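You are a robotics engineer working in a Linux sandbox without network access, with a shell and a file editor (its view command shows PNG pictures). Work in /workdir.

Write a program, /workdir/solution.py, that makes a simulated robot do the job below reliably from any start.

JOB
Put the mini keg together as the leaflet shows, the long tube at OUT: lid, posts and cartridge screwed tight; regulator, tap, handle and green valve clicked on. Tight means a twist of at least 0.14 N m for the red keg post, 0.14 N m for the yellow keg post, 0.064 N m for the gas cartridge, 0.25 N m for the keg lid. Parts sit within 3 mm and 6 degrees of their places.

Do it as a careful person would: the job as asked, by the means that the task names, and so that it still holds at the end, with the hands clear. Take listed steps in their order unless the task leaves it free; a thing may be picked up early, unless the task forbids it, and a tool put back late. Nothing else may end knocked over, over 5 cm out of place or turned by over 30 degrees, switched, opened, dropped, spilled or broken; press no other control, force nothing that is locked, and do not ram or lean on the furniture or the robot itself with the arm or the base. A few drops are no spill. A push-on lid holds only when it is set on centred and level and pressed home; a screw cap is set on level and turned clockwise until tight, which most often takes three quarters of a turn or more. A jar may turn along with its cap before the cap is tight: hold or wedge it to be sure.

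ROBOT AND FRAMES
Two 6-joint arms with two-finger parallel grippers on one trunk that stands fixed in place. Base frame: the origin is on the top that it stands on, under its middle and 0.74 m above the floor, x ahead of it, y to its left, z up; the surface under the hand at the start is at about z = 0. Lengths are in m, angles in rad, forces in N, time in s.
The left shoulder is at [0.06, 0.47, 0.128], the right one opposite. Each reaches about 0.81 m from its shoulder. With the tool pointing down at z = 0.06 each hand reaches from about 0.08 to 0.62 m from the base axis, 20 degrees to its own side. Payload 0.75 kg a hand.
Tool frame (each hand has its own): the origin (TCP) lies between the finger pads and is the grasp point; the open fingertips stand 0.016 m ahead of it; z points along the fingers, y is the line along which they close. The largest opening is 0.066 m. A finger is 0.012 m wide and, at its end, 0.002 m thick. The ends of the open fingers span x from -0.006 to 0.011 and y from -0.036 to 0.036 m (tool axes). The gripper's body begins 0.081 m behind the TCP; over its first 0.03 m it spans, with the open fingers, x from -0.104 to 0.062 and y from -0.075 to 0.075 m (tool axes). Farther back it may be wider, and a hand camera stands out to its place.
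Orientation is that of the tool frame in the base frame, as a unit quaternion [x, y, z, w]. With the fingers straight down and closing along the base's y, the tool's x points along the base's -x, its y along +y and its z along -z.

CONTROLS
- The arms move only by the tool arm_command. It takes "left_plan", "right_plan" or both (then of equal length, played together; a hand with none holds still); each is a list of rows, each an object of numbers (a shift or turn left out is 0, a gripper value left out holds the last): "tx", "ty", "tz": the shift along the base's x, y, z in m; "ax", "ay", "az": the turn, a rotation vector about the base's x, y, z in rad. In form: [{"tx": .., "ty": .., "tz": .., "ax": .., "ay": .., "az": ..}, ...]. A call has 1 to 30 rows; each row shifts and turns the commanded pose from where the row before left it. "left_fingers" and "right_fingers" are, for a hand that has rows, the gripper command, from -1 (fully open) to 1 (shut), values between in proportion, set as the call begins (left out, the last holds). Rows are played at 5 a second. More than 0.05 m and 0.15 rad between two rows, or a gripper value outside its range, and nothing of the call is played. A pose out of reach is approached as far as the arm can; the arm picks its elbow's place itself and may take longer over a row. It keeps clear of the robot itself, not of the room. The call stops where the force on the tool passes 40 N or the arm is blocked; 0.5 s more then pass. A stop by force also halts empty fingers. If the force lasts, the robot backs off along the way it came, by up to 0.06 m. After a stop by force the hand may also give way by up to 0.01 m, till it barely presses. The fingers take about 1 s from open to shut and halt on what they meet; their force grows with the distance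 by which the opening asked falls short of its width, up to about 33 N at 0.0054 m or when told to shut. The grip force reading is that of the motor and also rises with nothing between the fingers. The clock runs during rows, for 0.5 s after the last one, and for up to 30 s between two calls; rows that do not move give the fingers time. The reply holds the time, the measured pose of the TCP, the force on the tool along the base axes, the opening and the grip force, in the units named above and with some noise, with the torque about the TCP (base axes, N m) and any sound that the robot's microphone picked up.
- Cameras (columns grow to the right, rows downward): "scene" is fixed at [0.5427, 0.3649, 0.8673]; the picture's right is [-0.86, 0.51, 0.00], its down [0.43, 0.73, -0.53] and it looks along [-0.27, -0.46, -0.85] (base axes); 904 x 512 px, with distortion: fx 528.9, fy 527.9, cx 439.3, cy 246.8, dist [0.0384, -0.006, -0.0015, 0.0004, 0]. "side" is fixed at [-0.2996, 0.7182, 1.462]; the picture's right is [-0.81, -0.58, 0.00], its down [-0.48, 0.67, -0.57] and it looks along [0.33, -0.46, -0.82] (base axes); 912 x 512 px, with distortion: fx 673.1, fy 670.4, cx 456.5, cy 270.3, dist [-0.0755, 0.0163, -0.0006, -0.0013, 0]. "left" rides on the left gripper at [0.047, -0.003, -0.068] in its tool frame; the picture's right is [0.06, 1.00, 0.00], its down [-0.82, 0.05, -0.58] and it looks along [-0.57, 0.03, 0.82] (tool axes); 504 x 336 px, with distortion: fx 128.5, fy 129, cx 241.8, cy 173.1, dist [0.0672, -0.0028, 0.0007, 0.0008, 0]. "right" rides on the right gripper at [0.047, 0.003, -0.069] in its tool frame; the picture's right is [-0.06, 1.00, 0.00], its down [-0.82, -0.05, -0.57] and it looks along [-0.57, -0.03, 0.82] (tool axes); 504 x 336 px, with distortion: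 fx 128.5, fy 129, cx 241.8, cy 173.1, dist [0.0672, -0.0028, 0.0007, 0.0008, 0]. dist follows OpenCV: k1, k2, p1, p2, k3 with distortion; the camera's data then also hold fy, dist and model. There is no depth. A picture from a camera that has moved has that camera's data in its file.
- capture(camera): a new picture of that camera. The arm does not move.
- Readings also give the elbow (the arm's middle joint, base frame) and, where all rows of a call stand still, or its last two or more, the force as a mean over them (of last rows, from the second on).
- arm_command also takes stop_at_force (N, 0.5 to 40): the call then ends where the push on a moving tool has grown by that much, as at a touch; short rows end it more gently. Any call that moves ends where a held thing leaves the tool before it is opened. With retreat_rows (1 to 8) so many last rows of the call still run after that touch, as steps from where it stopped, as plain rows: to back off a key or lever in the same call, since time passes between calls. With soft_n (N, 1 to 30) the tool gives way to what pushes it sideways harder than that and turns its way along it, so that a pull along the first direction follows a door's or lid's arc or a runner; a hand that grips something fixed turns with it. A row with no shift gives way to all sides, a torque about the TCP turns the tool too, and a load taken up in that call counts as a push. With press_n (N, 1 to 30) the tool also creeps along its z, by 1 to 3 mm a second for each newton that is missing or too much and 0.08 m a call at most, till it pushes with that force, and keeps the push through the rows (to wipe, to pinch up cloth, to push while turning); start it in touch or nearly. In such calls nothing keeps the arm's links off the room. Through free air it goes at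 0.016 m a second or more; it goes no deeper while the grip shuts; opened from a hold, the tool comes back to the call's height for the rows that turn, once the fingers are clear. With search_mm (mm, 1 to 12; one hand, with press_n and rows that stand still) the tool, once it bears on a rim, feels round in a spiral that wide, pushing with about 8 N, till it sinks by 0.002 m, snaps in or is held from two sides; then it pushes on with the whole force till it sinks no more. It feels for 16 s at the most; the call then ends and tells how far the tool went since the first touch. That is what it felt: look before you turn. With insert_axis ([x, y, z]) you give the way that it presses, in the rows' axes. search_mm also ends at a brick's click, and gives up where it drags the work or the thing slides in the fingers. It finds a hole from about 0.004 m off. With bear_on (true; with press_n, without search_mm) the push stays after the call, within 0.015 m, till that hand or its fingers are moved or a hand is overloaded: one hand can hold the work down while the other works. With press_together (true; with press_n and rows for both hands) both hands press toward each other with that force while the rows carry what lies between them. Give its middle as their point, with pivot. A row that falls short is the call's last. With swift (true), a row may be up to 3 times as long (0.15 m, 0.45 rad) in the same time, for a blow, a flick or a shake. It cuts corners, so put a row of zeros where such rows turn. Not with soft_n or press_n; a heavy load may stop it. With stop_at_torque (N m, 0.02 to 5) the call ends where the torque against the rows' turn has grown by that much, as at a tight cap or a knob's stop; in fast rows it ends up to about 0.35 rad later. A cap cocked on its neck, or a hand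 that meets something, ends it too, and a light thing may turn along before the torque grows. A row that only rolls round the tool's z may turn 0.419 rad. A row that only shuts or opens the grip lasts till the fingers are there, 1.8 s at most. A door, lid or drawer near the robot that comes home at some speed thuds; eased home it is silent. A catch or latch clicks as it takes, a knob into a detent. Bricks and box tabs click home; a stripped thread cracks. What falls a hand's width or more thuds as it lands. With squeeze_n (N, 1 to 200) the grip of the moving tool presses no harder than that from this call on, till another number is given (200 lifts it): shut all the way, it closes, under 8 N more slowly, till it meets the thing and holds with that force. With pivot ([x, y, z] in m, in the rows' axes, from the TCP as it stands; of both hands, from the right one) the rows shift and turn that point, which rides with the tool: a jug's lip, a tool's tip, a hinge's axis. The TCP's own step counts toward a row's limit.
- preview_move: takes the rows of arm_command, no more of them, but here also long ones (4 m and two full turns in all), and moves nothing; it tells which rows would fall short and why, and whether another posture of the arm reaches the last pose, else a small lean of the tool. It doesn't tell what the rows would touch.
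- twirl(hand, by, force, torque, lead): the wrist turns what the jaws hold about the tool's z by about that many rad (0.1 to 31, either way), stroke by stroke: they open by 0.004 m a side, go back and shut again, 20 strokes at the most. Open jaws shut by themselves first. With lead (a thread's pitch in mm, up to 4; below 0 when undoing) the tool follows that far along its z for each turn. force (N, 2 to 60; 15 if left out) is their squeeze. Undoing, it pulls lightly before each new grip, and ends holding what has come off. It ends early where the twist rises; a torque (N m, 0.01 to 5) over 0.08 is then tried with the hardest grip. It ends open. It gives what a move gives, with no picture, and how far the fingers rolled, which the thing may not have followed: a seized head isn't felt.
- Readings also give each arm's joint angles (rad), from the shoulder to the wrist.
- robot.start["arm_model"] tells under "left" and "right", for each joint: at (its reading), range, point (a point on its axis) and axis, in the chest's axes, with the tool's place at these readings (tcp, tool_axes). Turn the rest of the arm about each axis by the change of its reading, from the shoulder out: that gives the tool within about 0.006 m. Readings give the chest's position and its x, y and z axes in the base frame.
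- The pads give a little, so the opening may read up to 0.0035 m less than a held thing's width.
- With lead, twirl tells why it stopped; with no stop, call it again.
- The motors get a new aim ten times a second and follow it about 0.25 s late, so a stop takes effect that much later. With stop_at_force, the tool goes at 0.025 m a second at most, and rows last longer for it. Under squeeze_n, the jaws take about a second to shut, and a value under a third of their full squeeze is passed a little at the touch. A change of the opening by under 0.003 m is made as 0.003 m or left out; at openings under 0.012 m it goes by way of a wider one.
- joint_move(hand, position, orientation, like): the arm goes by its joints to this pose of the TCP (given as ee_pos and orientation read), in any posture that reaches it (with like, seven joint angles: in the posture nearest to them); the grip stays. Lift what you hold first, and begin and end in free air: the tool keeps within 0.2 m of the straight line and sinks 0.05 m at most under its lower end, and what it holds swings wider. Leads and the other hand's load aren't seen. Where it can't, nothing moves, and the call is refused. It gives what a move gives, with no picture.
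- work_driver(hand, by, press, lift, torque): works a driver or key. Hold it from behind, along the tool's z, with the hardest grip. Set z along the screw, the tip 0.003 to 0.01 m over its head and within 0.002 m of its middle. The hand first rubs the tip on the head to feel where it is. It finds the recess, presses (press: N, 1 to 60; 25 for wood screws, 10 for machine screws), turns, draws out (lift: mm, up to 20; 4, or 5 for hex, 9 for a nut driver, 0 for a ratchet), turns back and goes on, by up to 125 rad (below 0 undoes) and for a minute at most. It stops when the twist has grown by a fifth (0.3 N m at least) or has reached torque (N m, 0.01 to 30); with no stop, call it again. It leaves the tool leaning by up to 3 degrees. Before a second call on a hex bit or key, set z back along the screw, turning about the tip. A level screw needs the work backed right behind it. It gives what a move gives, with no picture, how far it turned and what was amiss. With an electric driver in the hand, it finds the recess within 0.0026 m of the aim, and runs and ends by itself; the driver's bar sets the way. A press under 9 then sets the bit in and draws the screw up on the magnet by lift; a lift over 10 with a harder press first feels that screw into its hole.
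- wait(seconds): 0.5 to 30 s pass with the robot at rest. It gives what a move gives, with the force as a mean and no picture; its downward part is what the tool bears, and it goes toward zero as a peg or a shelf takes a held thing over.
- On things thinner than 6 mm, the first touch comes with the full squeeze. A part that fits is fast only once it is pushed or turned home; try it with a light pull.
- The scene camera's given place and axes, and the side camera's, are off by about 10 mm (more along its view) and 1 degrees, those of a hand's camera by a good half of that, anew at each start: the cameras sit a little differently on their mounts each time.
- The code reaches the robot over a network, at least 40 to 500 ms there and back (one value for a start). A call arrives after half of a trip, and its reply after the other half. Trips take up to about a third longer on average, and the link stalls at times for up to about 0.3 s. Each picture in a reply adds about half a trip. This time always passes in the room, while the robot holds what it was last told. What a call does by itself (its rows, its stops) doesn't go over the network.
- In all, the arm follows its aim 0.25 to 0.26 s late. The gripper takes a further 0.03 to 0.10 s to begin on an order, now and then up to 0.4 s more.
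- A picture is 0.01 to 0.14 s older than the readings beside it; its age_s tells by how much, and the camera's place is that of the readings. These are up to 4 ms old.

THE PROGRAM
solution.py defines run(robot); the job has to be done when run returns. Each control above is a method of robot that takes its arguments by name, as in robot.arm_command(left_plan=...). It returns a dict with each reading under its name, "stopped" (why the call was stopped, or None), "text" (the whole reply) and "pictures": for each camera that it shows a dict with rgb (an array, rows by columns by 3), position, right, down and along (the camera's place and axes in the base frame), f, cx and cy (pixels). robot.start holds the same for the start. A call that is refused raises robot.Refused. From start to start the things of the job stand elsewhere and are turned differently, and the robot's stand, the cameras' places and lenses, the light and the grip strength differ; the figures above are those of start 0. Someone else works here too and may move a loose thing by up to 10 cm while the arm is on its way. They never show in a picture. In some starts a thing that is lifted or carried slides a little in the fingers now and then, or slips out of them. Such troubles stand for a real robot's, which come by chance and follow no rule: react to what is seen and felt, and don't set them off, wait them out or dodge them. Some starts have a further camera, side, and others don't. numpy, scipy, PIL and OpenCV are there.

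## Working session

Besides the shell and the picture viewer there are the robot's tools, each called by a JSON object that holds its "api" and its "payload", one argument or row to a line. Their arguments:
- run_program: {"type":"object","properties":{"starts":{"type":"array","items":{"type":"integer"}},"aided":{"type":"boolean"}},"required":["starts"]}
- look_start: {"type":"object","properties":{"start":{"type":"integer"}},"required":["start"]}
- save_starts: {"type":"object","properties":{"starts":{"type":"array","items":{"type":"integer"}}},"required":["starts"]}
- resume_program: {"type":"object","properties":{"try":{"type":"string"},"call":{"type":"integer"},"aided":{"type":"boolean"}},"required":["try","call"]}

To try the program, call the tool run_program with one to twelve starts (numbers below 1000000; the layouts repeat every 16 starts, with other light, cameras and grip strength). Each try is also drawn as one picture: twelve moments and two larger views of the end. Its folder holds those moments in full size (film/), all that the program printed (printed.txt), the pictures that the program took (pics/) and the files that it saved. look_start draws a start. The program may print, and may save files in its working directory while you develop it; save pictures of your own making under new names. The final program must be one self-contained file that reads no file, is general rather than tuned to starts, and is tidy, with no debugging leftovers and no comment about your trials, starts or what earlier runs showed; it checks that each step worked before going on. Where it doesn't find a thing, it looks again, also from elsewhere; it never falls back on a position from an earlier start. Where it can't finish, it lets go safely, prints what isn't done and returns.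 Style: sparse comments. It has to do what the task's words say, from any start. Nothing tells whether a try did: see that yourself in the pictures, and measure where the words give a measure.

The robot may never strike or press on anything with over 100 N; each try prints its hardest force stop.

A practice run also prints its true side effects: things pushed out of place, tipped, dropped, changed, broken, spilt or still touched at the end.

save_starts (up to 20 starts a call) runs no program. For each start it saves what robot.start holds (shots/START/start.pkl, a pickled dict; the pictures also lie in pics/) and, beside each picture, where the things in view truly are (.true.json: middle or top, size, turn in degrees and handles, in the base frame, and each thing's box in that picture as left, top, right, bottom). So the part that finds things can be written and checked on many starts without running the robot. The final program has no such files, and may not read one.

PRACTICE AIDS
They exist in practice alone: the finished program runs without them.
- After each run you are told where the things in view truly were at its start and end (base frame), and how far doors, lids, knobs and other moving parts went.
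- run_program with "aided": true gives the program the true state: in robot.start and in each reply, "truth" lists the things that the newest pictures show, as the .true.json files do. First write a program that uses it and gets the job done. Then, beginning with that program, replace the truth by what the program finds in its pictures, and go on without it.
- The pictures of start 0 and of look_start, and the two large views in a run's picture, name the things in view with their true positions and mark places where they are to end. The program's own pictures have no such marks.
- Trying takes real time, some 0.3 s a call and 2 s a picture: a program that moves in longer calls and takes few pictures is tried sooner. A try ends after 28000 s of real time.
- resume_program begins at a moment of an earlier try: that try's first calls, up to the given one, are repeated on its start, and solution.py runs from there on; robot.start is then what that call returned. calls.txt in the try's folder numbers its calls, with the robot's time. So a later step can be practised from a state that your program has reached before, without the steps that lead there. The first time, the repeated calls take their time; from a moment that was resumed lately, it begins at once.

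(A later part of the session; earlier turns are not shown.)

```bash
cd /workdir; cat src/65_scene.py
```

```text
# ---------------------------------------------------------------- keeping track of things

SURE, POSSIBLE, CRISP = 0.4, 0.28, 0.45
KEG_DOUBT = np.array([0.004, 0.004, 0.002, 0.01, 0.01, 0.03])


def note(*words):
    pass


def shown(name, picture, *fits):
    pass


class Scene:
    """Where the keg, the parts and everything around them are."""

    def __init__(self, world):
        self.world, self.seated, self.doubted, self.sought, self.done = world, [], [], [], {}
        self.keg, unknown = get_ready(world)
        pictures = survey(world, self.keg, world.arms, WORK_LOW, WORK_HIGH, 10)
        world.things.append(Thing(LEAFLET, find_leaflet(pictures, self.keg).pose))
        world.things += find_other_kit(pictures)
        world.things.remove(unknown)
        ground = Ground(pictures, WORK_LOW, WORK_HIGH, keg=self.keg)
        for kind in BLOCKS:
            world.things += find_block(kind, ground, world.things)
        world.things += find_parts(PARTS, ground, world.things, 0.2)
        for part in sorted(self.loose(), key=lambda part: part.middle[1]):
            part = self.look_near(part.kind, part.middle, part)
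            if part and part.score < SURE:
                world.things.remove(part)
        for kind in self.missing():
            self.search(kind, ground)

    def missing(self):
        kinds = list(PARTS)
        for part in self.loose() + self.seated:
            kinds.remove(part.kind)
        return kinds

    def loose(self, kind=None):
        return [thing for thing in self.world.things if isinstance(thing.kind, Part)
                and thing not in self.seated and kind in (None, thing.kind)]

    def near(self, point, without=(), reach=0.15):
        return [t for t in self.world.things if t not in without and t.distance(point) < reach]

    def keg_edges(self, picture, T, without=None):
        things = [(KEG, T)] + [(part.kind, T @ part.seat) for part in self.seated if part is not without]
        blockers = [(kind.bodies, pose) for kind, pose in things] + picture.loads
        found = [edge_points(picture, kind.bodies, pose, blockers[:k] + blockers[k + 1:], 2.5 if k else 4)
                 for k, (kind, pose) in enumerate(things)]
        return np.vstack([P for P, _ in found]), np.vstack([t for _, t in found])

    def sight_keg(self, pictures, point=KEG.middle, reach=0.02):
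        """The keg's pose as the pictures show it, best near a point of the keg."""
        T = self.keg.pose
        fits = [Fit(pictures, self.keg_edges, T, point, KEG_DOUBT, reaches)
                for reaches in ((3, 2, 1.5), (8, 5, 3, 2, 1.5))]
        fit = max(fits, key=lambda fit: fit.score)
        if fit.score < 0.45:
            moves = frame(p=grid(span(reach, 0.002), span(reach, 0.002), [0]))
            T = likeliest(pictures, functools.partial(rim_of_keg, spacing=6), T, moves)[0]
            for start in likeliest(pictures, self.keg_edges, T, T @ spin(span(45, 1) * DEG) @ inverse(T), 1):
                moved = Fit(pictures, self.keg_edges, start, point, KEG_DOUBT, (3, 2, 1.5))
                fit = moved if moved.score > fit.score + 0.03 else fit
        note('keg', fit.score, fit.count, difference(self.keg.pose, fit.pose, fit.about) * 1e3)
        if fit.score < 0.22 or fit.count < 30:
            raise Trouble('the keg is not where it was')
        self.keg.pose = flat_pose(fit.pose)
        for part in self.seated:
            part.pose = self.keg.pose @ part.seat
        return fit.pose

    def register(self, pictures, point):
        """The keg's pose in the last picture, and the pictures that show it, made to agree on it."""
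        kegs = {}
        for picture in pictures:
            try:
                kegs[picture] = self.sight_keg([picture], point)
            except Trouble:
                if picture is pictures[-1]:
                    raise
        for picture, keg in kegs.items():
            picture.pose = kegs[pictures[-1]] @ inverse(keg) @ picture.pose
        return kegs[pictures[-1]], list(kegs)

    def find_keg(self, arm):
        """Looks down on the whole keg, which may have been moved."""
        park(self.world.other(arm))
        q, _ = viewpoints(arm, self.keg.middle, (0.18, 0.22), range(-45, 16, 15), 0.025)
        if len(q):
            arm.travel(q[np.argmin(effort(q, arm.q) + 2 * np.abs(q[:, 4] - 1.3))], rest=2)
        self.sight_keg([arm.look()], reach=0.11)

    def spot(self, kind, pictures, place, reach):
        """The best guesses at a part round a place: on the table, and on the keg if the place is up there."""
        known = self.world.things
        low, high = np.maximum(place[:2] - reach, FAR_LOW), np.minimum(place[:2] + reach, FAR_HIGH)
        found = find_parts([kind], Ground(pictures, low, high, keg=self.keg), known, POSSIBLE)
        if place[2] > DECK * MM:
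            middle = self.keg.middle[:2]
            for level, reach in ((DECK * MM, 0.085), (LID_TOP * MM, 0.03)):
                found += find_parts([kind], Ground(pictures, middle - reach, middle + reach, level), known, POSSIBLE)
        return [self.either_way(guess, pictures) for guess in found]

    def either_way(self, part, pictures):
        """A found part refitted; a slender one that lies may as well point the other way."""
        parts = [part]
        if part.kind in SLENDER and abs(part.pose[2, 2]) < 0.5:
            parts.append(Thing(part.kind, nudged(part.pose, np.r_[0, 0, 0, UP * np.pi], part.middle)))
        for part in parts:
            part.score, part.edges = refit(part, pictures, blockers_of(self.near(part.middle)))
        return max(parts, key=lambda part: part.edges)

    def look_near(self, kind, place, old=None):
        """Looks closely for a part at or near a place; what it finds replaces old."""
        for _ in range(3):
            pictures = close_views(self.world, place, place[2] > DECK * MM)
            if not pictures:
                return old
            if old:
                self.world.things.remove(old)
            found = self.spot(kind, pictures, place, 0.04)
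            if old and old.taken_from is None:
                found.append(self.either_way(Thing(kind, old.pose), pictures))
            if all(guess.score < SURE for guess in found):
                found += self.spot(kind, pictures, place, 0.14)
            found = [guess for guess in found if not overlap(guess, self.keg, 0)]
            guess = max(found, key=lambda guess: guess.score, default=None)
            if not guess or guess.score < POSSIBLE:
                note('look', kind.name, place * 1e3, 'NOTHING')
                return None
            note('look', kind.name, place * 1e3, guess.score, guess.edges, guess.middle * 1e3, guess.pose[2, 2], guess)
            shown('look', pictures[-1], (kind, guess.pose))
            self.world.things.append(guess)
            if norm((guess.middle - place)[:2]) < 0.035:
                break
            old, place = guess, guess.middle
        return guess

    def find_again(self, part):
        """Looks for a part where it was last. A poor find, or a spot that keeps failing, is dropped."""
        found = self.look_near(part.kind, part.middle, part)
        if found:
            self.doubted += [found.middle] * int(part.taken_from is None and norm(found.middle - part.middle) < 0.004)
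            if self.trust(found) < SURE:
                self.world.things.remove(found)

    def trust(self, part):
        return part.score - 0.06 * sum(norm(place - part.middle) < 0.008 for place in self.doubted)

    def search(self, kind, ground=None):
        """Looks for a part all over the table, anew unless its pictures are given, and on the keg.

        A second search goes on to the table's margins."""
        note('SEARCH', kind.name)
        things, places, seen = self.world.things, [], []
        if not ground:
            low, high, most = (FAR_LOW, FAR_HIGH, 14) if kind in self.sought else (WORK_LOW, WORK_HIGH, 10)
            self.sought.append(kind)
            ground = Ground(survey(self.world, self.keg, self.world.arms, low, high, most), low, high, keg=self.keg)
            places = [self.keg.middle + 0.01 * UP]
        for place in [guess.middle for guess in find_parts([kind] * 4, ground, things, 0.2)] + places:
            part = self.look_near(kind, place)
            if part and self.trust(part) > SURE:
                return part
            if part:
                things.remove(part)
                seen.append(part)
        if seen:
            things.append(max(seen, key=self.trust))
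            return things[-1]
```

```bash
cd /workdir; cat src/50_find.py src/55_parts.py
```

```text
# ---------------------------------------------------------------- finding things

WORK_LOW, WORK_HIGH = np.array([0.04, -0.58]), np.array([0.63, 0.335])
FAR_LOW, FAR_HIGH = np.array([0., -0.635]), np.array([0.69, 0.385])
GAZE = unit(np.array([-0.27, 0., 1.]))


def peaks(score, count, apart):
    """Indices of the highest places of a map that lie apart by so many cells."""
    score, found = score.copy(), []
    for _ in range(count):
        i, j = np.unravel_index(score.argmax(), score.shape)
        found.append((i, j))
        score[max(i - apart, 0):i + apart + 1, max(j - apart, 0):j + apart + 1] = -np.inf
    return found


def disc_mean(image, inner, outer):
    r = norm(grid(span(outer, 1), span(outer, 1))).reshape(2 * round(outer) + 1, -1)
    kernel = ((r >= inner) & (r <= outer)).astype(np.float32)
    return cv2.filter2D(image.astype(np.float32), -1, kernel / kernel.sum())


def streaks(image, length):
    """Per cell: how much a map stands out along a thin bar of so many cells, at the bar's best yaw."""
    side = span(length / 2 + 5, 1)
    cells, scores = grid(side, side, [0]).reshape(len(side), -1, 3), []
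    for yaw in np.arange(0, np.pi, 2 / length):
        along, across, _ = np.moveaxis(np.abs(cells @ turn(Z, yaw)), -1, 0)
        gap = np.hypot(np.maximum(along - length / 2 + 1, 0), across)
        on, off = ramp(gap, 1.5, 0.5), (gap > 2.5) & (gap < 5)
        scores.append(cv2.filter2D(image.astype(np.float32), -1, on / on.sum() - off / off.sum()))
    return np.max(scores, axis=0)


def edges_of(kind, blockers=()):
    return lambda picture, T: edge_points(picture, kind.bodies, T, blockers)


def rim_of_keg(picture, T, spacing):
    return edge_points(picture, KEG.bodies[:1], T, spacing=spacing)


def fit_keg(picture, T, reaches):
    return Fit([picture], edges_of(KEG), T, KEG.middle, np.repeat([0.01, 0.06], 3), reaches)


def polished(picture, fit):
    """A poor fit of the keg may have caught the wrong rim, so it is tried again from nearby."""
    for step in np.random.default_rng(0).normal(size=(30, 6)) * [4 * MM, 4 * MM, 6 * MM, 0.05, 0.05, 0.03]:
        if fit.score < 0.5:
            other = fit_keg(picture, nudged(fit.pose, step, fit.about), (6, 4, 3, 2, 1.5))
            fit = other if other.score > fit.score else fit
    return fit


def spot_keg(picture):
    """The keg in a picture whose camera may be some degrees off: by its deck, neck and labels."""
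    xs, ys = np.arange(0.05, 0.65, 0.003), np.arange(-0.5, 0.35, 0.003)
    cells = np.c_[grid(xs, ys), np.full(len(xs) * len(ys), DECK * MM)].reshape(len(xs), -1, 3)
    uv = picture.project(cells)
    light, red, yellow = np.moveaxis(sample(picture.tint(), uv), -1, 0)
    grey = ramp(red + yellow, -0.2, -0.4) * ramp(light, -0.8, -0.3) * picture.shows(uv)
    hole = np.clip(disc_mean(light, 9, 14) - disc_mean(light, 0, 3.5), 0, 1.2)
    score = disc_mean(grey, 9, 24) - disc_mean(grey, 32, 38) + hole * picture.shows(uv) * 0.6
    yaws, scales = grid(np.arange(72) * 5 * DEG, np.arange(0.85, 1.2, 0.05)).T
    marks = np.vstack([(ring(4, 5) + LABEL * [side, 1, 0]) for side in (-1, 1)]
                      + [ring(1.5, 5) + [side * PORT_X, 0, 0] for side in (-1, 1)]) * MM
    fits = []
    for cell in peaks(score, 3, 12):
        spots = cells[cell] + carry(spin(yaws), marks) * scales[:, None, None]
        seen = sample(picture.tint(), picture.project(spots)).reshape(-1, 4, 5, 3).mean(2)
        match = (np.minimum(seen[:, 0, 1], 0.3) * 3 + np.minimum(seen[:, 1, 2] - seen[:, 1, 1], 0.3)
                 - seen[:, 2:, 0].mean(1) * 0.5)
        k = match.argmax()
        for scale, yaw in grid(scales[k] * np.array([0.94, 1, 1.06]), yaws[k] + np.array([-3, 3]) * DEG):
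            deck = picture.eye + (cells[cell] - picture.eye) / scale
            fits.append(fit_keg(picture, frame(turn(Z, yaw), deck - KEG.middle), (8, 6, 4, 3, 2)))
    best = max(fits, key=lambda fit: fit.score)
    fits = [fit_keg(picture, best.pose, (reach, 3, 2, 1.5)) for reach in (3, 6, 9)]
    return polished(picture, max(fits, key=lambda fit: fit.score))


def calibrate(arms, sights, keg):
    """Fits the arms' errors and the keg's place to (picture, fit) pairs of the keg."""
    doubt = np.r_[0.012, 0.02, 0.02, 0.05, 0.04, 0.07, 0.002, 0.002, [1.5 * MM] * 3,
                  [0.25 * MM] * 3, [0.003] * 3]
    doubt = np.r_[0.1, 0.1, 1., np.tile(doubt, len(arms))]
    seen = np.array([inverse(picture.pose) @ fit.alone for picture, fit in sights])
    angles = np.array([picture.q for picture, _ in sights])
    owner = np.array([arms.index(picture.arm) for picture, _ in sights])
    slack = np.diag(np.repeat([0.3 * MM, 0.003], 3) ** 2)
    roots = np.array([np.linalg.cholesky(np.linalg.inv(np.linalg.inv(fit.H + np.eye(6)) + slack)).T
                      for _, fit in sights])
    start = keg.pose

    def placed(x):
        return shift(x[0], x[1]) @ start @ spin(x[2])

    def misses(x):
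        T, out = placed(x), np.zeros((len(sights), 6))
        for k, arm in enumerate(arms):
            errors, own = x[3 + 17 * k:20 + 17 * k], np.flatnonzero(owner == k)
            for i, S in zip(own, arm.tool(angles[own], errors) @ arm.mount(errors) @ seen[own]):
                out[i] = roots[i] @ difference(T, S, carry(T, KEG.middle))
        return out

    x = np.concatenate([np.zeros(3)] + [arm.errors for arm in arms])
    for _ in range(8):
        miss = misses(x)
        weight = np.repeat(1 / np.sqrt(1 + (miss ** 2).sum(1) / 25), 6)
        J = np.stack([(misses(x + 1e-4 * d) - miss).ravel() / 1e-4 for d in np.diag(doubt)], 1)
        x = x - doubt * np.linalg.solve(J.T @ (J * weight[:, None]) + np.eye(len(x)),
                                        J.T @ (weight * miss.ravel()) + x / doubt)
    for k, arm in enumerate(arms):
        arm.errors = x[3 + 17 * k:20 + 17 * k]
    keg.pose = placed(x)
    return norm(misses(x))  # dev


def viewpoints(arm, point, distances, tilts, room=0.03, headings=18):
    """Joint angles and camera places from which the hand's camera looks at a point."""
    heading, tilt, distance = grid(np.arange(headings) * 2 * np.pi / headings, np.array(tilts) * DEG, distances).T
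    T = tool_frame(np.zeros(3), heading, tilt)
    eyes = point - T[:, :3, :3] @ GAZE * distance[:, None]
    T[:, :3, 3] = eyes - T[:, :3, :3] @ arm.mount()[:3, 3]
    q = arm.solve(T)
    keep = arm.reaches(q, 0.05)
    q, eyes = q[keep], eyes[keep]
    keep = arm.room(q, ignore=[arm.world.other(arm)]) > room if len(q) else []
    return q[keep], eyes[keep]
# ---------------------------------------------------------------- telling the parts apart

CELL = 0.0025
VIEW_SLACK = (0.4 * MM, 0.003)


def likeness(colour, picture, uv):
    """How well pixels fit a material, from 0 to 1. A mirror shows the wood, but darker."""
    if colour == 'rough':
        return 0.65 * sample(picture.roughness(), uv)
    if colour == 'glint':
        return 1.4 * likeness('steel', picture, uv)
    light, red, yellow = np.moveaxis(sample(picture.tint(), uv), -1, 0)
    warm, hue = red + yellow, red - 0.6 * yellow
    limits = {
        'steel': [(warm, -0.12, -0.35), (np.abs(hue), 0.25, 0.12), (light, -1.1, -0.6)],
        'wood': [(np.abs(warm), 0.4, 0.25), (np.abs(hue), 0.12, 0.06), (light, -0.2, 0)],
        'light': [(light, -0.3, 0.4)],
        'black': [(light, -0.3, -0.8), (warm, 0.05, -0.2)],
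        'mirror': [(light, 0, -0.3), (np.abs(hue), 0.15, 0.08)],
        'green': [(hue, -0.15, -0.4), (red, -0.15, -0.35)],
        'yellow': [(hue, -0.08, -0.25), (red, -0.45, -0.3)],
        'gold': [(hue, -0.03, -0.15), (red, -0.4, -0.25)],
        'blue': [(warm, -0.9, -1.3)],
        'red': [(hue, 0.25, 0.45)],
        'orange': [(red, 0.08, 0.22), (hue, 0.02, 0.08), (hue, 0.55, 0.4)],
        'brown': [(hue, 0.03, 0.08), (hue, 0.35, 0.25), (light, 0.1, -0.2)]}
    return np.prod([ramp(*limit) for limit in limits[colour]], axis=0)


def colour_at(colour, T):
    """Up on the keg, steel parts only stand out by their pattern. Lying, a mirror has a bright back."""
    if colour in ('steel', 'mirror') and T[2, 3] > 0.1:
        return 'rough'
    return 'glint' if colour == 'mirror' and abs(T[2, 2]) < 0.5 else colour


def blockers_of(things):
    return [(thing.kind.bodies, thing.pose) for thing in things if thing.kind.bodies]


def best_views(pictures, point, blockers, count):
    """The nearest pictures that show a point and its surroundings."""
    around = point + ring(0.012, 5)
    showing = [p for p in pictures if p.shows(p.project(around)).sum() > 3]
    showing.sort(key=lambda p: norm(p.eye - point))
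    return list(itertools.islice((p for p in showing if hidden(p.eye, around, blockers).sum() < 2), count))


class Ground:
    """A patch of a level surface, and the pictures' views of it past the keg."""

    def __init__(self, pictures, low, high, level=0., keg=None):
        self.xs, self.ys = (np.arange(a, b, CELL) for a, b in zip(low, high))
        self.pictures, self.level, self.masks = pictures, level, []
        for picture in pictures:
            mask = picture.free.copy()
            if keg:
                uv = picture.project(carry(keg.pose, KEG.bodies[0].corners(24)))
                cv2.fillConvexPoly(mask, cv2.convexHull(uv.round().astype(np.int32)), 0)
            self.masks.append(cv2.erode(mask, np.ones((3, 3), np.uint8), borderValue=0))

    def chart(self, height, colour):
        """The mean over the pictures of the likeness to a colour, at a height above each cell."""
        cells = grid(self.xs, self.ys, [self.level + height]).reshape(len(self.xs), -1, 3)
        total = weights = 0.
        for picture, mask in zip(self.pictures, self.masks):
            uv = picture.project(cells.astype(np.float32))
            weight = sample(mask, uv, cv2.INTER_NEAREST) / (norm(cells - picture.eye) / 0.3) ** 3
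            if colour == 'rough':
                weight = weight * ramp(unit(picture.eye - cells)[..., 2], 0.6, 0.85)
            total, weights = total + weight * likeness(colour, picture, uv), weights + weight
        return total / (weights + 0.15)

    def covers(self, point):
        return self.xs[0] < point[0] < self.xs[-1] and self.ys[0] < point[1] < self.ys[-1]

    def places(self, score, count, apart):
        return [np.array([self.xs[i], self.ys[j], self.level])
                for i, j in peaks(score, count, int(apart / CELL)) if score[i, j] > 0.08]


def colour_score(kind, poses, pictures, blockers, seated=False):
    """For a stack of poses: how well the part's colours show on it, and not around it."""
    sums = np.zeros((4, len(poses)))
    for picture in pictures:
        for colour, points, normals in kind.coats:
            colour = colour if seated else colour_at(colour, poses[0])
            P, N = carry(poses, points), normals @ np.swapaxes(poses[:, :3, :3], 1, 2)
            ray = unit(P - picture.eye)
            facing = np.maximum(-(ray * N).sum(-1), 0) / (4 if colour == 'mirror' else 1)
            seen = ~hidden(picture.eye, P[len(P) // 2], blockers + picture.hands) / norm(picture.eye - P)
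            side = N - ray * (N * ray).sum(-1, keepdims=True)
            contour = (norm(side) > 0.9) * (colour != 'mirror')
            around = P + unit(side) * 0.005, contour, 1.8 if colour == 'glint' else 0.6
            for k, (where, weight, worth) in enumerate(((P, facing, 1), around)):
                uv = picture.project(where)
                weight = weight * seen * picture.shows(uv)
                sums[2 * k] += worth * (weight * likeness(colour, picture, uv)).sum(1)
                sums[2 * k + 1] += weight.sum(1)
    return sums[0] / (sums[1] + 1) - sums[2] / (sums[3] + 1)


def levelled(kind, T):
    """The pose T, tilted into the nearest of the ways in which the part rests."""
    up, ups = T[2, :3], np.array([UP] + [rest[2, :3] for rest in kind.rests])
    if kind.round:
        ups[:, :2] = norm(ups[:, :2])[:, None] * unit(up[:2] + 1e-9)
    return T @ frame(bend(ups[(ups @ up).argmax()], up), kind.middle) @ frame(p=-kind.middle)


def fit_resting(kind, T, pictures, blockers, reaches=(3, 2, 1.5), start=None, tilt=0.004):
    doubt = np.array([0.006, 0.006, 0.003, tilt, tilt, 0.2])
    return Fit(pictures, edges_of(kind, blockers), T, kind.middle, doubt, reaches, slack=VIEW_SLACK, start=start)


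def merit(kind, fit, pictures, blockers, seated=False):
    return np.sqrt(max(colour_score(kind, fit.pose[None], pictures, blockers, seated)[0], 0) * fit.score)


def refit(part, pictures, blockers, seated=False):
    """Sets a part's pose from close pictures; it may be some millimetres off.

    Returns the merit and how well the edges fit."""
    kind, T = part.kind, levelled(part.kind, part.pose)
    moves = frame(p=grid(*[span(6, 1.2)] * 3) * MM)
    fits = [fit_resting(kind, T, pictures, blockers, (4, 3, 2, 1.5))]
    fits += [fit_resting(kind, T, pictures, blockers, (2, 1.5, 1.5), start)
             for start in likeliest(pictures, edges_of(kind, blockers), T, moves)]
    fits.append(fit_resting(kind, part.pose, pictures, blockers, (4, 3, 3, 2, 1.5), tilt=0.25))
    merits = [merit(kind, fit, pictures, blockers, seated) for fit in fits]
    merits[-1] -= 0.1
    best = fits[np.argmax(merits)]
    part.pose = best.pose
    return max(merits), best.score


class Guess(Thing):
    """A part's likeliest pose near a place, for one way of resting."""

    def __init__(self, kind, rest, place, pictures, blockers, odds=1.):
        upright = kind.round and abs(rest[2, 2]) > 0.95
        reach = 0.004 if kind.round else 0.01
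        count = 1 if upright else 96 if kind is LONG_TUBE else 24
        x, y, yaw = grid(span(reach, reach / 2), span(reach, reach / 2), np.arange(count) * 2 * np.pi / count).T
        poses = frame(p=place) @ shift(x, y) @ spin(yaw) @ rest
        views = best_views(pictures, place + UP * carry(rest, kind.skin)[:, 2].max(), blockers, 4)
        self.kind, self.pose, self.score = kind, poses[0], 0.
        if not views:
            return
        colours = colour_score(kind, poses, views[:3], blockers)
        starts = [colours.argmax(), (colours - (np.cos(yaw - yaw[colours.argmax()]) > 0)).argmax()]
        for k in starts[:1 if upright else 2] if colours.max() > 0.15 else ():
            start = poses[k]
            if place[2] > 0.1:
                moves = frame(p=grid(span(6, 1.2), span(6, 1.2), [0]) * MM)
                start = likeliest(views, edges_of(kind, blockers), start, moves, 1)[0]
            fit = fit_resting(kind, start, views, blockers, tilt=0.004 if upright else 0.03)
            score = merit(kind, fit, views, blockers) * (1 - 0.25 / len(views) ** 2) * odds
            if score > self.score:
                self.pose, self.score = fit.pose, score


def guesses_for(kind, ground, known, count):
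    blockers = blockers_of(known)
    holes = [hole for thing in known if kind in thing.kind.holds for hole in carry(thing.pose, thing.kind.holes)]
    found = [Guess(kind, np.eye(4), hole, ground.pictures, blockers) for hole in holes if ground.covers(hole)]
    charts, cells = {}, grid(ground.xs, ground.ys, [ground.level + 0.008]).reshape(len(ground.xs), -1, 3)
    free = np.min([thing.distance(cells) for thing in known], axis=0) > 0
    for rest, odds in zip(kind.rests, kind.odds):
        coats = [(colour_at(colour, shift(z=ground.level) @ rest), points) for colour, points, _ in kind.coats]
        colour, points = max((coat for coat in coats if coat[0] != 'mirror'), key=lambda coat: len(coat[1]))
        P = carry(rest, np.vstack([points for _, points in coats]) if colour == 'rough' else points)
        centre, height = P[:, :2].mean(0), round(np.percentile(P[:, 2], 75) / 0.004) * 0.004
        if (height, colour) not in charts:
            charts[height, colour] = ground.chart(height, colour)
        chart, r = charts[height, colour], norm(P[:, :2] - centre) / CELL
        if kind in SLENDER and abs(rest[2, 2]) < 0.5:
            centre, score = np.zeros(2), streaks(chart, kind.height / CELL)
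        else:
            inner, outer = (r.min(), r.max()) if kind is GASKET else (0, np.percentile(r, 70))
            score = disc_mean(chart, inner, outer) - disc_mean(chart, r.max() + 1, r.max() + 4)
        found += [Guess(kind, shift(*-centre) @ rest, place, ground.pictures, blockers, odds)
                  for place in ground.places(score * free, count + 2 * (colour in ('steel', 'rough', 'glint')), 0.015)]
    return found


def overlap(a, b, gap=2 * MM):
    """Whether two things would lie in each other."""
    core = carry(a.pose, np.linspace(0.15, 0.85, 5)[:, None] * 2 * a.kind.middle)
    return a.kind is not GASKET and b.distance(core).min() < gap


def find_parts(kinds, ground, known, least=0.3):
    """The best fitting parts, as many of each kind as kinds holds, each in a place of its own."""
    wanted, found = list(kinds), []
    guesses = sum((guesses_for(kind, ground, known, 3 + kinds.count(kind)) for kind in dict.fromkeys(kinds)), [])
    for guess in sorted(guesses, key=lambda guess: -guess.score):
        others = found + [thing for thing in known if not len(thing.kind.holes)]
        if guess.score > least and guess.kind in wanted and not any(
                overlap(guess, other) or other in found and overlap(other, guess) for other in others):
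            wanted.remove(guess.kind)
            found.append(guess)
    return found


def fit_flat(kind, T, pictures, blockers, reaches=(4, 3, 2)):
    doubt = np.array([0.01, 0.01, 0.002, 0.002, 0.002, 0.1])
    return Fit(pictures, edges_of(kind, blockers), T, kind.middle, doubt, reaches, slack=VIEW_SLACK)


def find_block(kind, ground, known):
    """A wooden block, by its top, which is lighter than the table."""
    light = 0.7 * ground.chart(kind.middle[2], 'light')
    wood = ground.chart(kind.middle[2], 'wood')
    slopes, cells = np.clip(np.gradient(light), -0.05, 0.05), grid(span(36, 1), span(36, 1), [0]) * CELL
    yaws, scores = np.arange(0, 180, 3) * DEG, []
    for yaw in yaws:
        top = ramp((np.abs(cells @ turn(Z, yaw)) - kind.solids[0].half)[:, :2].max(1), CELL, -CELL).reshape(73, 73)
        edges = np.gradient(top)
        score = sum(cv2.filter2D(slope, -1, edge) for slope, edge in zip(slopes, edges)) / np.hypot(*edges).sum()
        scores.append(20 * score * cv2.filter2D(wood, -1, top / top.sum()))
    blockers, fits = blockers_of(known), []
    for i, j in peaks(np.max(scores, axis=0), 5, 8):
        T = shift(ground.xs[i], ground.ys[j]) @ spin(yaws[np.argmax([score[i, j] for score in scores])])
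        views = best_views(ground.pictures, carry(T, kind.middle), blockers, 4)
        if views and all(thing.distance(T[:3, 3] + UP * 0.005) > 0.015 for thing in known):
            for fit in (fit_flat(kind, T @ spin(yaw), views, blockers) for yaw in (0, np.pi)):
                fits.append((fit.score + max(score[i, j] for score in scores), fit.pose))
    score, pose = max(fits, key=lambda fit: fit[0], default=(0, None))
    note('block', kind.name, sorted([round(f[0], 2) for f in fits])[::-1])
    return [Thing(kind, pose)] if score > 0.6 else []


def find_other_kit(pictures):
    ground = Ground(pictures, (0.3, 0.2), (0.7, 0.6))
    blue = disc_mean(ground.chart(0.006, 'blue'), 0, 3)
    pair = np.roll(blue, 8, 0) + np.roll(blue, -8, 0) - blue
    return [Thing(OTHER_KIT, frame(p=place)) for place in ground.places(pair - 0.15, 1, 0)]


def find_leaflet(pictures, keg):
    x, y, yaw = grid(np.arange(0.38, 0.64, 0.008), np.arange(-0.26, 0.1, 0.012), span(12, 4) * DEG).T
    poses = shift(x, y) @ spin(yaw)
    face = np.vstack([grid([0], span(200, 50), [12]), grid([0], [-198, 198], [60, 120])]) * MM
    beside = np.vstack([grid([-12], span(200, 50), [0]), grid([-5], [-235, 235], [0, 10])]) * MM
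    score = 0.
    for picture in pictures:
        for points, sign in ((carry(LEAN, face), 1), (beside, -1)):
            uv = picture.project(carry(poses, points))
            white = likeness('steel', picture, uv)
            score = score + sign * ((white - 0.5) * picture.shows(uv)).sum(1)
    T = poses[score.argmax()]
    return fit_flat(LEAFLET, T, pictures, blockers_of([keg]), (8, 5, 3, 2))
```

```bash
cd /workdir; cat src/80_handle.py src/90_run.py; cat src/60_survey.py
```

```text
# ---------------------------------------------------------------- handling parts

HELD_DOUBT = np.array([1.1 * MM, 0.3 * MM, 1.1 * MM, 0.015, 0.02, 0.05])
SLID_DOUBT = np.array([4 * MM, 0.3 * MM, 4 * MM, 0.015, 0.15, 0.05])
# Small and shiny parts are easily mistaken, so a slide of theirs has to fit that much better.
SLIDE_PROOF = {POPPET: 1.7, SHORT_TUBE: 1.35, LONG_TUBE: 1.4, VALVE: 1.3, GASKET: 1.3}


def spout_turn(picture, T):
    """How far the tap is turned about its axis from the pose T, going by its spout alone."""

    def clearness(angle):
        P, t = edge_points(picture, TAP.bodies[2:], T @ spin(angle), [(TAP.bodies[:2], T @ spin(angle))])
        return np.minimum(picture.slope(*edge_normals(picture, P, t)), 0.25).sum() / (len(P) + 15)

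    angle = max(span(34, 1) * DEG, key=lambda angle: clearness(angle) - 0.04 * abs(angle))
    note('spout', angle / DEG, clearness(angle))
    return angle * (clearness(angle) > 0.11)


class Hands(Scene):
    """Takes parts up and sets them down."""

    def sight_load(self, pictures):
        """Checks how the part lies in the fingers of the hand that took the last picture."""
        arm, tool, both = pictures[-1].arm, pictures[-1].tool, len(pictures) > 1
        kind, plan = arm.load.kind, arm.plan
        T, about = tool @ plan.grip, carry(plan.grip, plan.point)
        edges = edges_of(kind, blockers_of(self.near(T[:3, 3], [arm.load], 0.03)))
        axes = T[:3, :3] @ plan.axes
        doubt = np.sqrt(HELD_DOUBT * SLID_DOUBT) if both else HELD_DOUBT
        fit = Fit(pictures, edges, T, plan.point, doubt, (2.5, 2, 1.5), axes, (0.1 * MM, 0.001))
        x, z, tilt = grid(span(9, 1.5) * MM, span(9, 1.5) * MM, span(24, 3) * DEG).T
        moves = tool @ shift(x, 0, z) @ frame(turn(Y, tilt), about) @ frame(p=-about) @ inverse(tool)
        slid = max((Fit(pictures, edges, T, plan.point, SLID_DOUBT, (2, 1.5, 1.5), axes, start=start)
                    for start in (tool @ arm.grip, *likeliest(pictures, edges, T, moves))), key=lambda fit: fit.score)
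        note('load', len(pictures), fit.score, difference(plan.grip, inverse(tool) @ fit.pose, about) * 1e3,
             'slid', slid.score, difference(plan.grip, inverse(tool) @ slid.pose, about) * 1e3, arm.opening * 1e3)
        proof = SLIDE_PROOF.get(kind, 1.1) * (1 if both else 1.1)
        if kind is SHORT_TUBE:
            proof += 0.45 * ramp(angle_between(slid.pose[:3, 2], T[:3, 2]), 0.12, 0.18)
        if slid.score > max(fit.score, 0.1) * proof:
            fit = slid
            note('SLID')
        if both and kind is TAP:
            fit.pose = fit.pose @ spin(spout_turn(pictures[0], fit.pose))
        arm.grip, plan.seen = inverse(tool) @ fit.pose, fit.score
        return fit

    def recheck(self, part, pictures):
        before = part.pose  # dev
        score, edges = refit(part, pictures, blockers_of(self.near(part.middle, [part], 0.05)), part in self.seated)
        if part not in self.seated:
            sunk = grounded(self.world, part)[0][2, 3] - part.pose[2, 3]
            part.pose = shift(z=max(sunk - 3.5 * MM, 0)) @ part.pose
        note('fit', score, edges, difference(before, part.pose, part.middle) * 1e3)
        shown('pick', pictures[-1], (part.kind, part.pose))
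        if score < POSSIBLE and edges < CRISP:
            raise Trouble(f'the {part.kind.name} is not where it was')

    def close_in(self, part, plan):
        """Brings the open fingers round a part, looking at it on the way."""
        arm, pictures = plan.arm, []
        blockers = blockers_of(self.near(part.middle, [part], 0.05))

        def room():
            goal = (part.pose if part in self.seated else grounded(self.world, part)[0]) @ plan.tool
            return arm.room(arm.solve(goal @ shift(z=[0, -BACK_OFF])), plan.opening, [part]).min()

        def look():
            pictures.append(arm.look())
            self.recheck(part, pictures)
            note('room', room() * 1e3, least * 1e3)
            if room() < least:
                raise Trouble(f'the {part.kind.name} has moved out of this grasp')
            return part.pose @ plan.tool

        goal, least = part.pose @ plan.tool, min(room(), 0) - 2.5 * MM
        aside = arm.solve(goal @ frame(p=ring(0.04, 8, -0.05)[2:7]))
        aside = aside[arm.reaches(aside, 0.02)]
        eyes = (arm.tool(aside) @ arm.mount())[:, :3, 3]
        free = [not hidden(eye, part.middle + ring(0.008, 4), blockers).any() for eye in eyes]
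        aside = aside[free][arm.room(aside[free]) > 0.012] if any(free) else []
        if len(aside):
            arm.travel(aside[effort(aside, arm.q).argmin()], 2, plan.opening)
            goal = look()
        arm.travel(arm.solve(arm.within_reach(goal @ shift(z=-BACK_OFF))), 2, plan.opening)
        arm.slide(look() @ shift(z=-0.01))
        goal = look()
        arm.settle(goal @ shift(z=-0.01), TIP, 0.7 * MM, 2 * MM, 2)
        arm.slide(goal)
        arm.settle(goal, TIP, 0.7 * MM, 1 * MM, 2)

    def grip(self, part, plan, squeeze):
        arm = plan.arm
        arm.set_fingers(0, squeeze)
        note('shut', arm.opening * 1e3, plan.width * 1e3, arm.read('grasp_force'))
        if not -5.5 * MM < arm.opening - plan.width < 2.5 * MM:
            raise Trouble(f'the fingers missed the {part.kind.name}')
        grip = inverse(arm.pose) @ part.pose
        plan.grip = shift(y=-carry(grip, plan.point)[1]) @ grip
        plan.held, part.taken_from = arm.opening, part.pose
        arm.load, arm.grip, arm.plan = part, plan.grip, plan

    def pick(self, part, plan):
        arm = plan.arm
        park(self.world.other(arm))
        pose, rise = grounded(self.world, part)
        _, play = play_at(arm, part, pose[None] @ plan.tool, np.array([plan.width]), rise)
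        plan.opening = min(plan.width + play, WIDE)
        self.world.tried.append(pose @ plan.tool)
        self.close_in(part, plan)
        self.grip(part, plan, part.kind.squeeze)
        arm.slide(arm.within_reach(shift(z=rise + 0.01) @ arm.pose))
        picture = arm.look()  # dev
        shown('held', picture, (part.kind, self.sight_load([picture]).pose))  # dev: self.sight_load([arm.look()])

    def let_go(self, arm):
        part = arm.load
        part.pose = arm.pose @ arm.grip
        arm.load = None
        arm.set_fingers(arm.plan.width + (PLAY if part.kind in TUBES else RELEASE))
        arm.withdraw(BACK_OFF)

    def put_down(self, arm, pose):
        arm.travel(arm.solve(arm.within_reach(shift(z=0.025) @ pose @ inverse(arm.grip))), 2)
        self.sight_load([arm.look()])
        low = carry(pose, arm.load.kind.skin)[:, 2].min()
        arm.slide(arm.within_reach(shift(z=-low) @ pose @ inverse(arm.grip)), step=0.005)
        self.let_go(arm)

    def set_aside(self, arm):
        part, plan = arm.load, arm.plan
        rests, topples = [part.taken_from], part.kind is LONG_TUBE
        if topples:
            rests += [LONG_TUBE.rests[1] @ spin(roll) @ frame(plan.axes.T) for roll in (0, np.pi)]
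        poses = np.array([pose for rest in rests for pose in table_poses(self.world, part, rest)])
        tools = shift(z=3 * MM) @ poses @ inverse(arm.grip)
        costs = (access_cost(arm, tools, np.full(len(poses), plan.width), PLAY, [UP * 0.025], [part])
                 + 8 * topples * (poses[:, 2, 2] > 0.95))
        self.put_down(arm, poses[costs.argmin()] if np.isfinite(costs.min()) else part.taken_from)

    def has_lost(self, arm):
        """Whether the fingers are empty, or have shut on something else than their part."""
        if arm.opening < 2.5 * MM:
            return True
        return (abs(arm.opening - arm.plan.held) > 3 * MM and bool(self.near(carry(arm.pose, TIP), [arm.load], 0.01))
                and self.sight_load([arm.look()]).score < 0.25)

    def free_hand(self, arm, rise=0.02):
        """After a mishap: notes whether the hand has lost its part, and backs it away from things."""
        arm.relax()
        part = arm.load
        if part and self.has_lost(arm):
            part.pose, arm.load = arm.pose @ arm.grip, None
            over_keg = norm((part.middle - self.keg.middle)[:2]) < 0.09 and part.middle[2] > DECK * MM / 2
            part.pose = shift(z=over_keg * DECK * MM + 0.01 - part.middle[2]) @ part.pose
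        if arm.load and arm.held_down(arm.grip[:3, 3], 0.008):
            self.let_go(arm)
        elif arm.load:
            arm.slide(arm.within_reach(shift(z=max(rise - 0.008, 0.01)) @ arm.pose))
        elif arm.room(arm.q) < 0.02:
            arm.set_fingers(min(arm.opening + PLAY, WIDE))
            arm.withdraw(BACK_OFF)

    def choose(self, part, places, yaw_cost):
        """The best grasp that also serves at the seat; the part is moved first where that helps."""
        arms, kind = self.world.arms, part.kind
        for moves_left in (2, 1, 0):
            picks = {arm: pick_costs(arm, part) for arm in arms}
            plan = cheapest(best_transfer(arm, kind, picks[arm], places[arm], yaw_cost) for arm in arms)
            note('====', kind.name, plan.arm.side, 'cost', plan.cost, 'lean', plan.lean / DEG, 'depth', plan.depth * 1e3,
                 'at', plan.point * 1e3, 'yaw', plan.yaw / DEG)
            if plan.cost < 7 or not moves_left:
                break
            cost, first, pose = way_round(self.world, part, picks, places, yaw_cost)
            if not cost + 2 < plan.cost:
                break
            note('relay', cost, first.cost, first.arm.side, first.lean / DEG, pose[:3, 3] * 1e3)
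            self.pick(part, first)
            self.put_down(first.arm, pose)
        if not np.isfinite(plan.cost):
            raise Trouble(f'no way to take the {kind.name}')
        return plan
def clear_away(world, bench=None):
    """Sets down whatever is still held and takes both hands away."""
    for arm in world.arms:
        try:
            if bench:
                bench.free_hand(arm)
            if arm.load:
                bench.set_aside(arm)
            park(arm)
        except Exception as trouble:
            print(f'The {arm.side} hand could not be cleared: {trouble}')


def set_up(world):
    """Gets to know the arms and the scene; after a mishap it begins again."""
    for _ in range(2):
        try:
            return Bench(world)
        except Exception as trouble:  # dev: except Exception:
            note('SETUP', __import__('traceback').format_exc())
            clear_away(world)
            del world.things[1:]
    return Bench(world)


def run(robot):
    world, bench, left = World(robot), None, STEPS
    try:
        bench = set_up(world)
        for _ in range(len(STEPS) + SETBACKS):
            if left:
                bench.complete(left[0])
                left = [step for step in STEPS if step not in bench.done]
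    except Exception as trouble:
        print(f'Stopped: {trouble}.')
    if left:
        print('Not done:', ', '.join(step.kind.name for step in left))
    clear_away(world, bench)
# ---------------------------------------------------------------- getting to know the scene

def home_angles(arm):
    return np.array([arm.facing * 0.25, -0.45, 1.75, 0., 1.55, 0.])


def park(arm):
    if effort(arm.q, home_angles(arm)) > 0.3:
        arm.travel(home_angles(arm), rest=0)


def learn_mount(arm):
    for attempt in range(4):
        picture = arm.look()
        picture.free[:] = 1
        mount, score = find_mount(picture, arm.told_mount, arm.opening)
        if score > 0.7:
            arm.seen_mount = mount
            return
        arm.travel(home_angles(arm) + [0.3 * attempt * arm.facing, 0.2, -0.1, 0, 0, 0], rest=2)
    raise Trouble(f'the {arm.side} camera does not show its fingers')


def first_sight(arm, guesses):
    tried = [arm.q + 9]
    for x, y in guesses * 2:
        q, _ = viewpoints(arm, np.array([x, y, DECK * MM]), (0.19, 0.22), range(-60, 31, 15))
        if len(q):
            stale = ramp(effort(q[:, None], np.array(tried)).min(1), 1, 0)
            tried.append(q[np.argmin(effort(q, arm.q) + 4 * np.abs(q[:, 4] - 1.3) + 5 * stale)])
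            picture = arm.look_from(tried[-1])
            fit = spot_keg(picture)
            if fit.score > 0.38 and fit.count > 150:
                return picture, fit
    raise Trouble('the keg was not found')


def learn_arm(world, arm, sights, keg, count=10):
    """Looks at the keg from postures that lie far apart and fits the arm's errors to that."""
    arms = world.arms[:world.arms.index(arm) + 1]
    own = [sights[-1][0].q]
    calibrate(arms, sights, keg)
    for k in range(count):
        q, _ = viewpoints(arm, keg.middle, (0.14, 0.17, 0.21), range(-75, 46, 15))
        novelty = effort(q[:, None], np.array(own)).min(1)
        own.append(q[np.argmax(np.minimum(novelty, 0.8 + 0.5 * k) - 0.25 * effort(q, arm.q))])
        picture = arm.look_from(own[-1])
        fits = [fit_keg(picture, keg.pose, r) for r in ((8, 6, 4, 3, 2, 1.5), (4, 3, 2, 1.5))]
        fit = polished(picture, max(fits + [spot_keg(picture)] if k < 4 else fits, key=lambda fit: fit.score))
        if fit.score > 0.3:
            sights.append((picture, fit))
            calibrate(arms, sights, keg)
    for k, (picture, _) in enumerate(sights):
        picture.arm.place_camera(picture)
        sights[k] = picture, fit_keg(picture, keg.pose, (3, 2, 1.5))
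    return calibrate(arms, sights, keg)  # dev: calibrate(arms, sights, keg)


def flat_pose(T):
    return frame(turn(Z, np.arctan2(T[1, 0], T[0, 0])), T[:3, 3] * [1, 1, 0])


def get_ready(world):
    unknown = obstacle('unseen', box((0, -700, 0), (700, 700, 140)), box((480, -700, 0), (700, 700, 300)))
    world.things.append(unknown)
    for arm in world.arms:
        learn_mount(arm)
    park(world.arms[1])
    sights, keg = [], None
    for arm in world.arms:
        guesses = [keg.middle[:2]] * 2 if keg else [(0.3, -0.1), (0.3, -0.3), (0.3, 0.05)]
        sights.append(first_sight(arm, guesses))
        if keg is None:
            keg = Thing(KEG, flat_pose(sights[0][1].pose))
            world.things.append(keg)
        miss = learn_arm(world, arm, sights, keg)  # dev: learn_arm(world, arm, sights, keg)
        note(arm.side, 'calib', np.median(miss), miss.max(), len(miss), min(f.score for _, f in sights))
        park(arm)
    return keg, unknown


def survey(world, keg, arms, low, high, most, enough=2.2, distances=(0.26, 0.3), room=0.03):
    """Pictures of a patch of the table, taken till every spot was seen well from several places."""
    spots = grid(np.arange(low[0], high[0], 0.025), np.arange(low[1], high[1], 0.025), [0.01])
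    spots = spots[np.min([t.distance(spots) for t in world.things if t.kind.name != 'unseen'], axis=0) > 0.01]
    targets = grid(*(np.linspace(a, b, int((b - a) / 0.11) + 3)[1:-1] for a, b in zip(low, high)), [0])
    seen, pictures = np.zeros(len(spots)), []
    for arm in arms:
        park(world.other(arm))
        lens = arm.look()
        q = np.vstack([viewpoints(arm, target, distances, (-20, 0, 20), room, headings=9)[0]
                       for target in targets])
        gains = []
        for lens.pose in arm.tool(q) @ arm.mount():
            way = spots - lens.eye
            behind = KEG_BULK.hit(carry(inverse(keg.pose), lens.eye), unit(way)) < norm(way)
            gains.append((lens.shows(lens.project(spots)) & ~behind) * (0.3 / norm(way)) ** 2
                         * ramp(-unit(way)[:, 2], 0.6, 0.85))
        gains, taken = np.array(gains).reshape(-1, len(spots)), [arm.q + 9]
        own = norm(spots - arm.shoulder) < norm(spots - world.other(arm).shoulder) + 0.1
        for _ in range(most if len(q) else 0):
            want = np.maximum(enough - seen, 0) * (own | (arm is arms[-1]))
            fresh = ramp(effort(q[:, None], np.array(taken)).min(1), 0, 0.8)
            worth = np.minimum(gains, want) @ want * fresh
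            k = np.argmax(worth / (2.5 + effort(q, arm.q)))
            if worth[k] < 6:
                break
            pictures.append(arm.look_from(q[k]))
            seen += gains[k] * (effort(arm.q, q[k]) < 0.3)
            taken.append(q[k])
        park(arm)
    return pictures


def close_views(world, point, steep=False, count=3):
    """Pictures of a point from as near as there is room, from sides that lie apart."""
    keg = blockers_of(thing for thing in world.things if thing.kind is KEG)
    for distances in ((0.14, 0.17), (0.14, 0.17, 0.2, 0.23), (0.17, 0.2, 0.23, 0.27, 0.32)):
        options = []
        for arm in world.arms:
            q, eyes = viewpoints(arm, point, distances, (-45, -30, -15, 0, 15, 30), 0.02)
            free = np.array([not hidden(eye, point + ring(0.012, 5, 0.012), keg).any() for eye in eyes], bool)
            if steep:
                free &= angle_between(eyes - point, UP) < 32 * DEG
            at_work = effort(arm.q, home_angles(arm)) > 0.3
            options.append((free.sum() * (1.5 if at_work else 1), arm, q[free], eyes[free]))
        _, arm, q, eyes = max(options, key=lambda option: option[0])
        if len(q) >= count:
            break
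        if steep:
            return close_views(world, point)
    park(world.other(arm))
    pictures = []
    for _ in range(count if len(q) else 0):
        apart = np.min([angle_between(eyes - point, p.eye - point) for p in pictures] + [np.full(len(q), 0.8)], axis=0)
        pictures.append(arm.look_from(q[np.argmax(apart - 0.1 * effort(q, arm.q) - 3 * norm(eyes - point))], WIDE))
    return pictures
```

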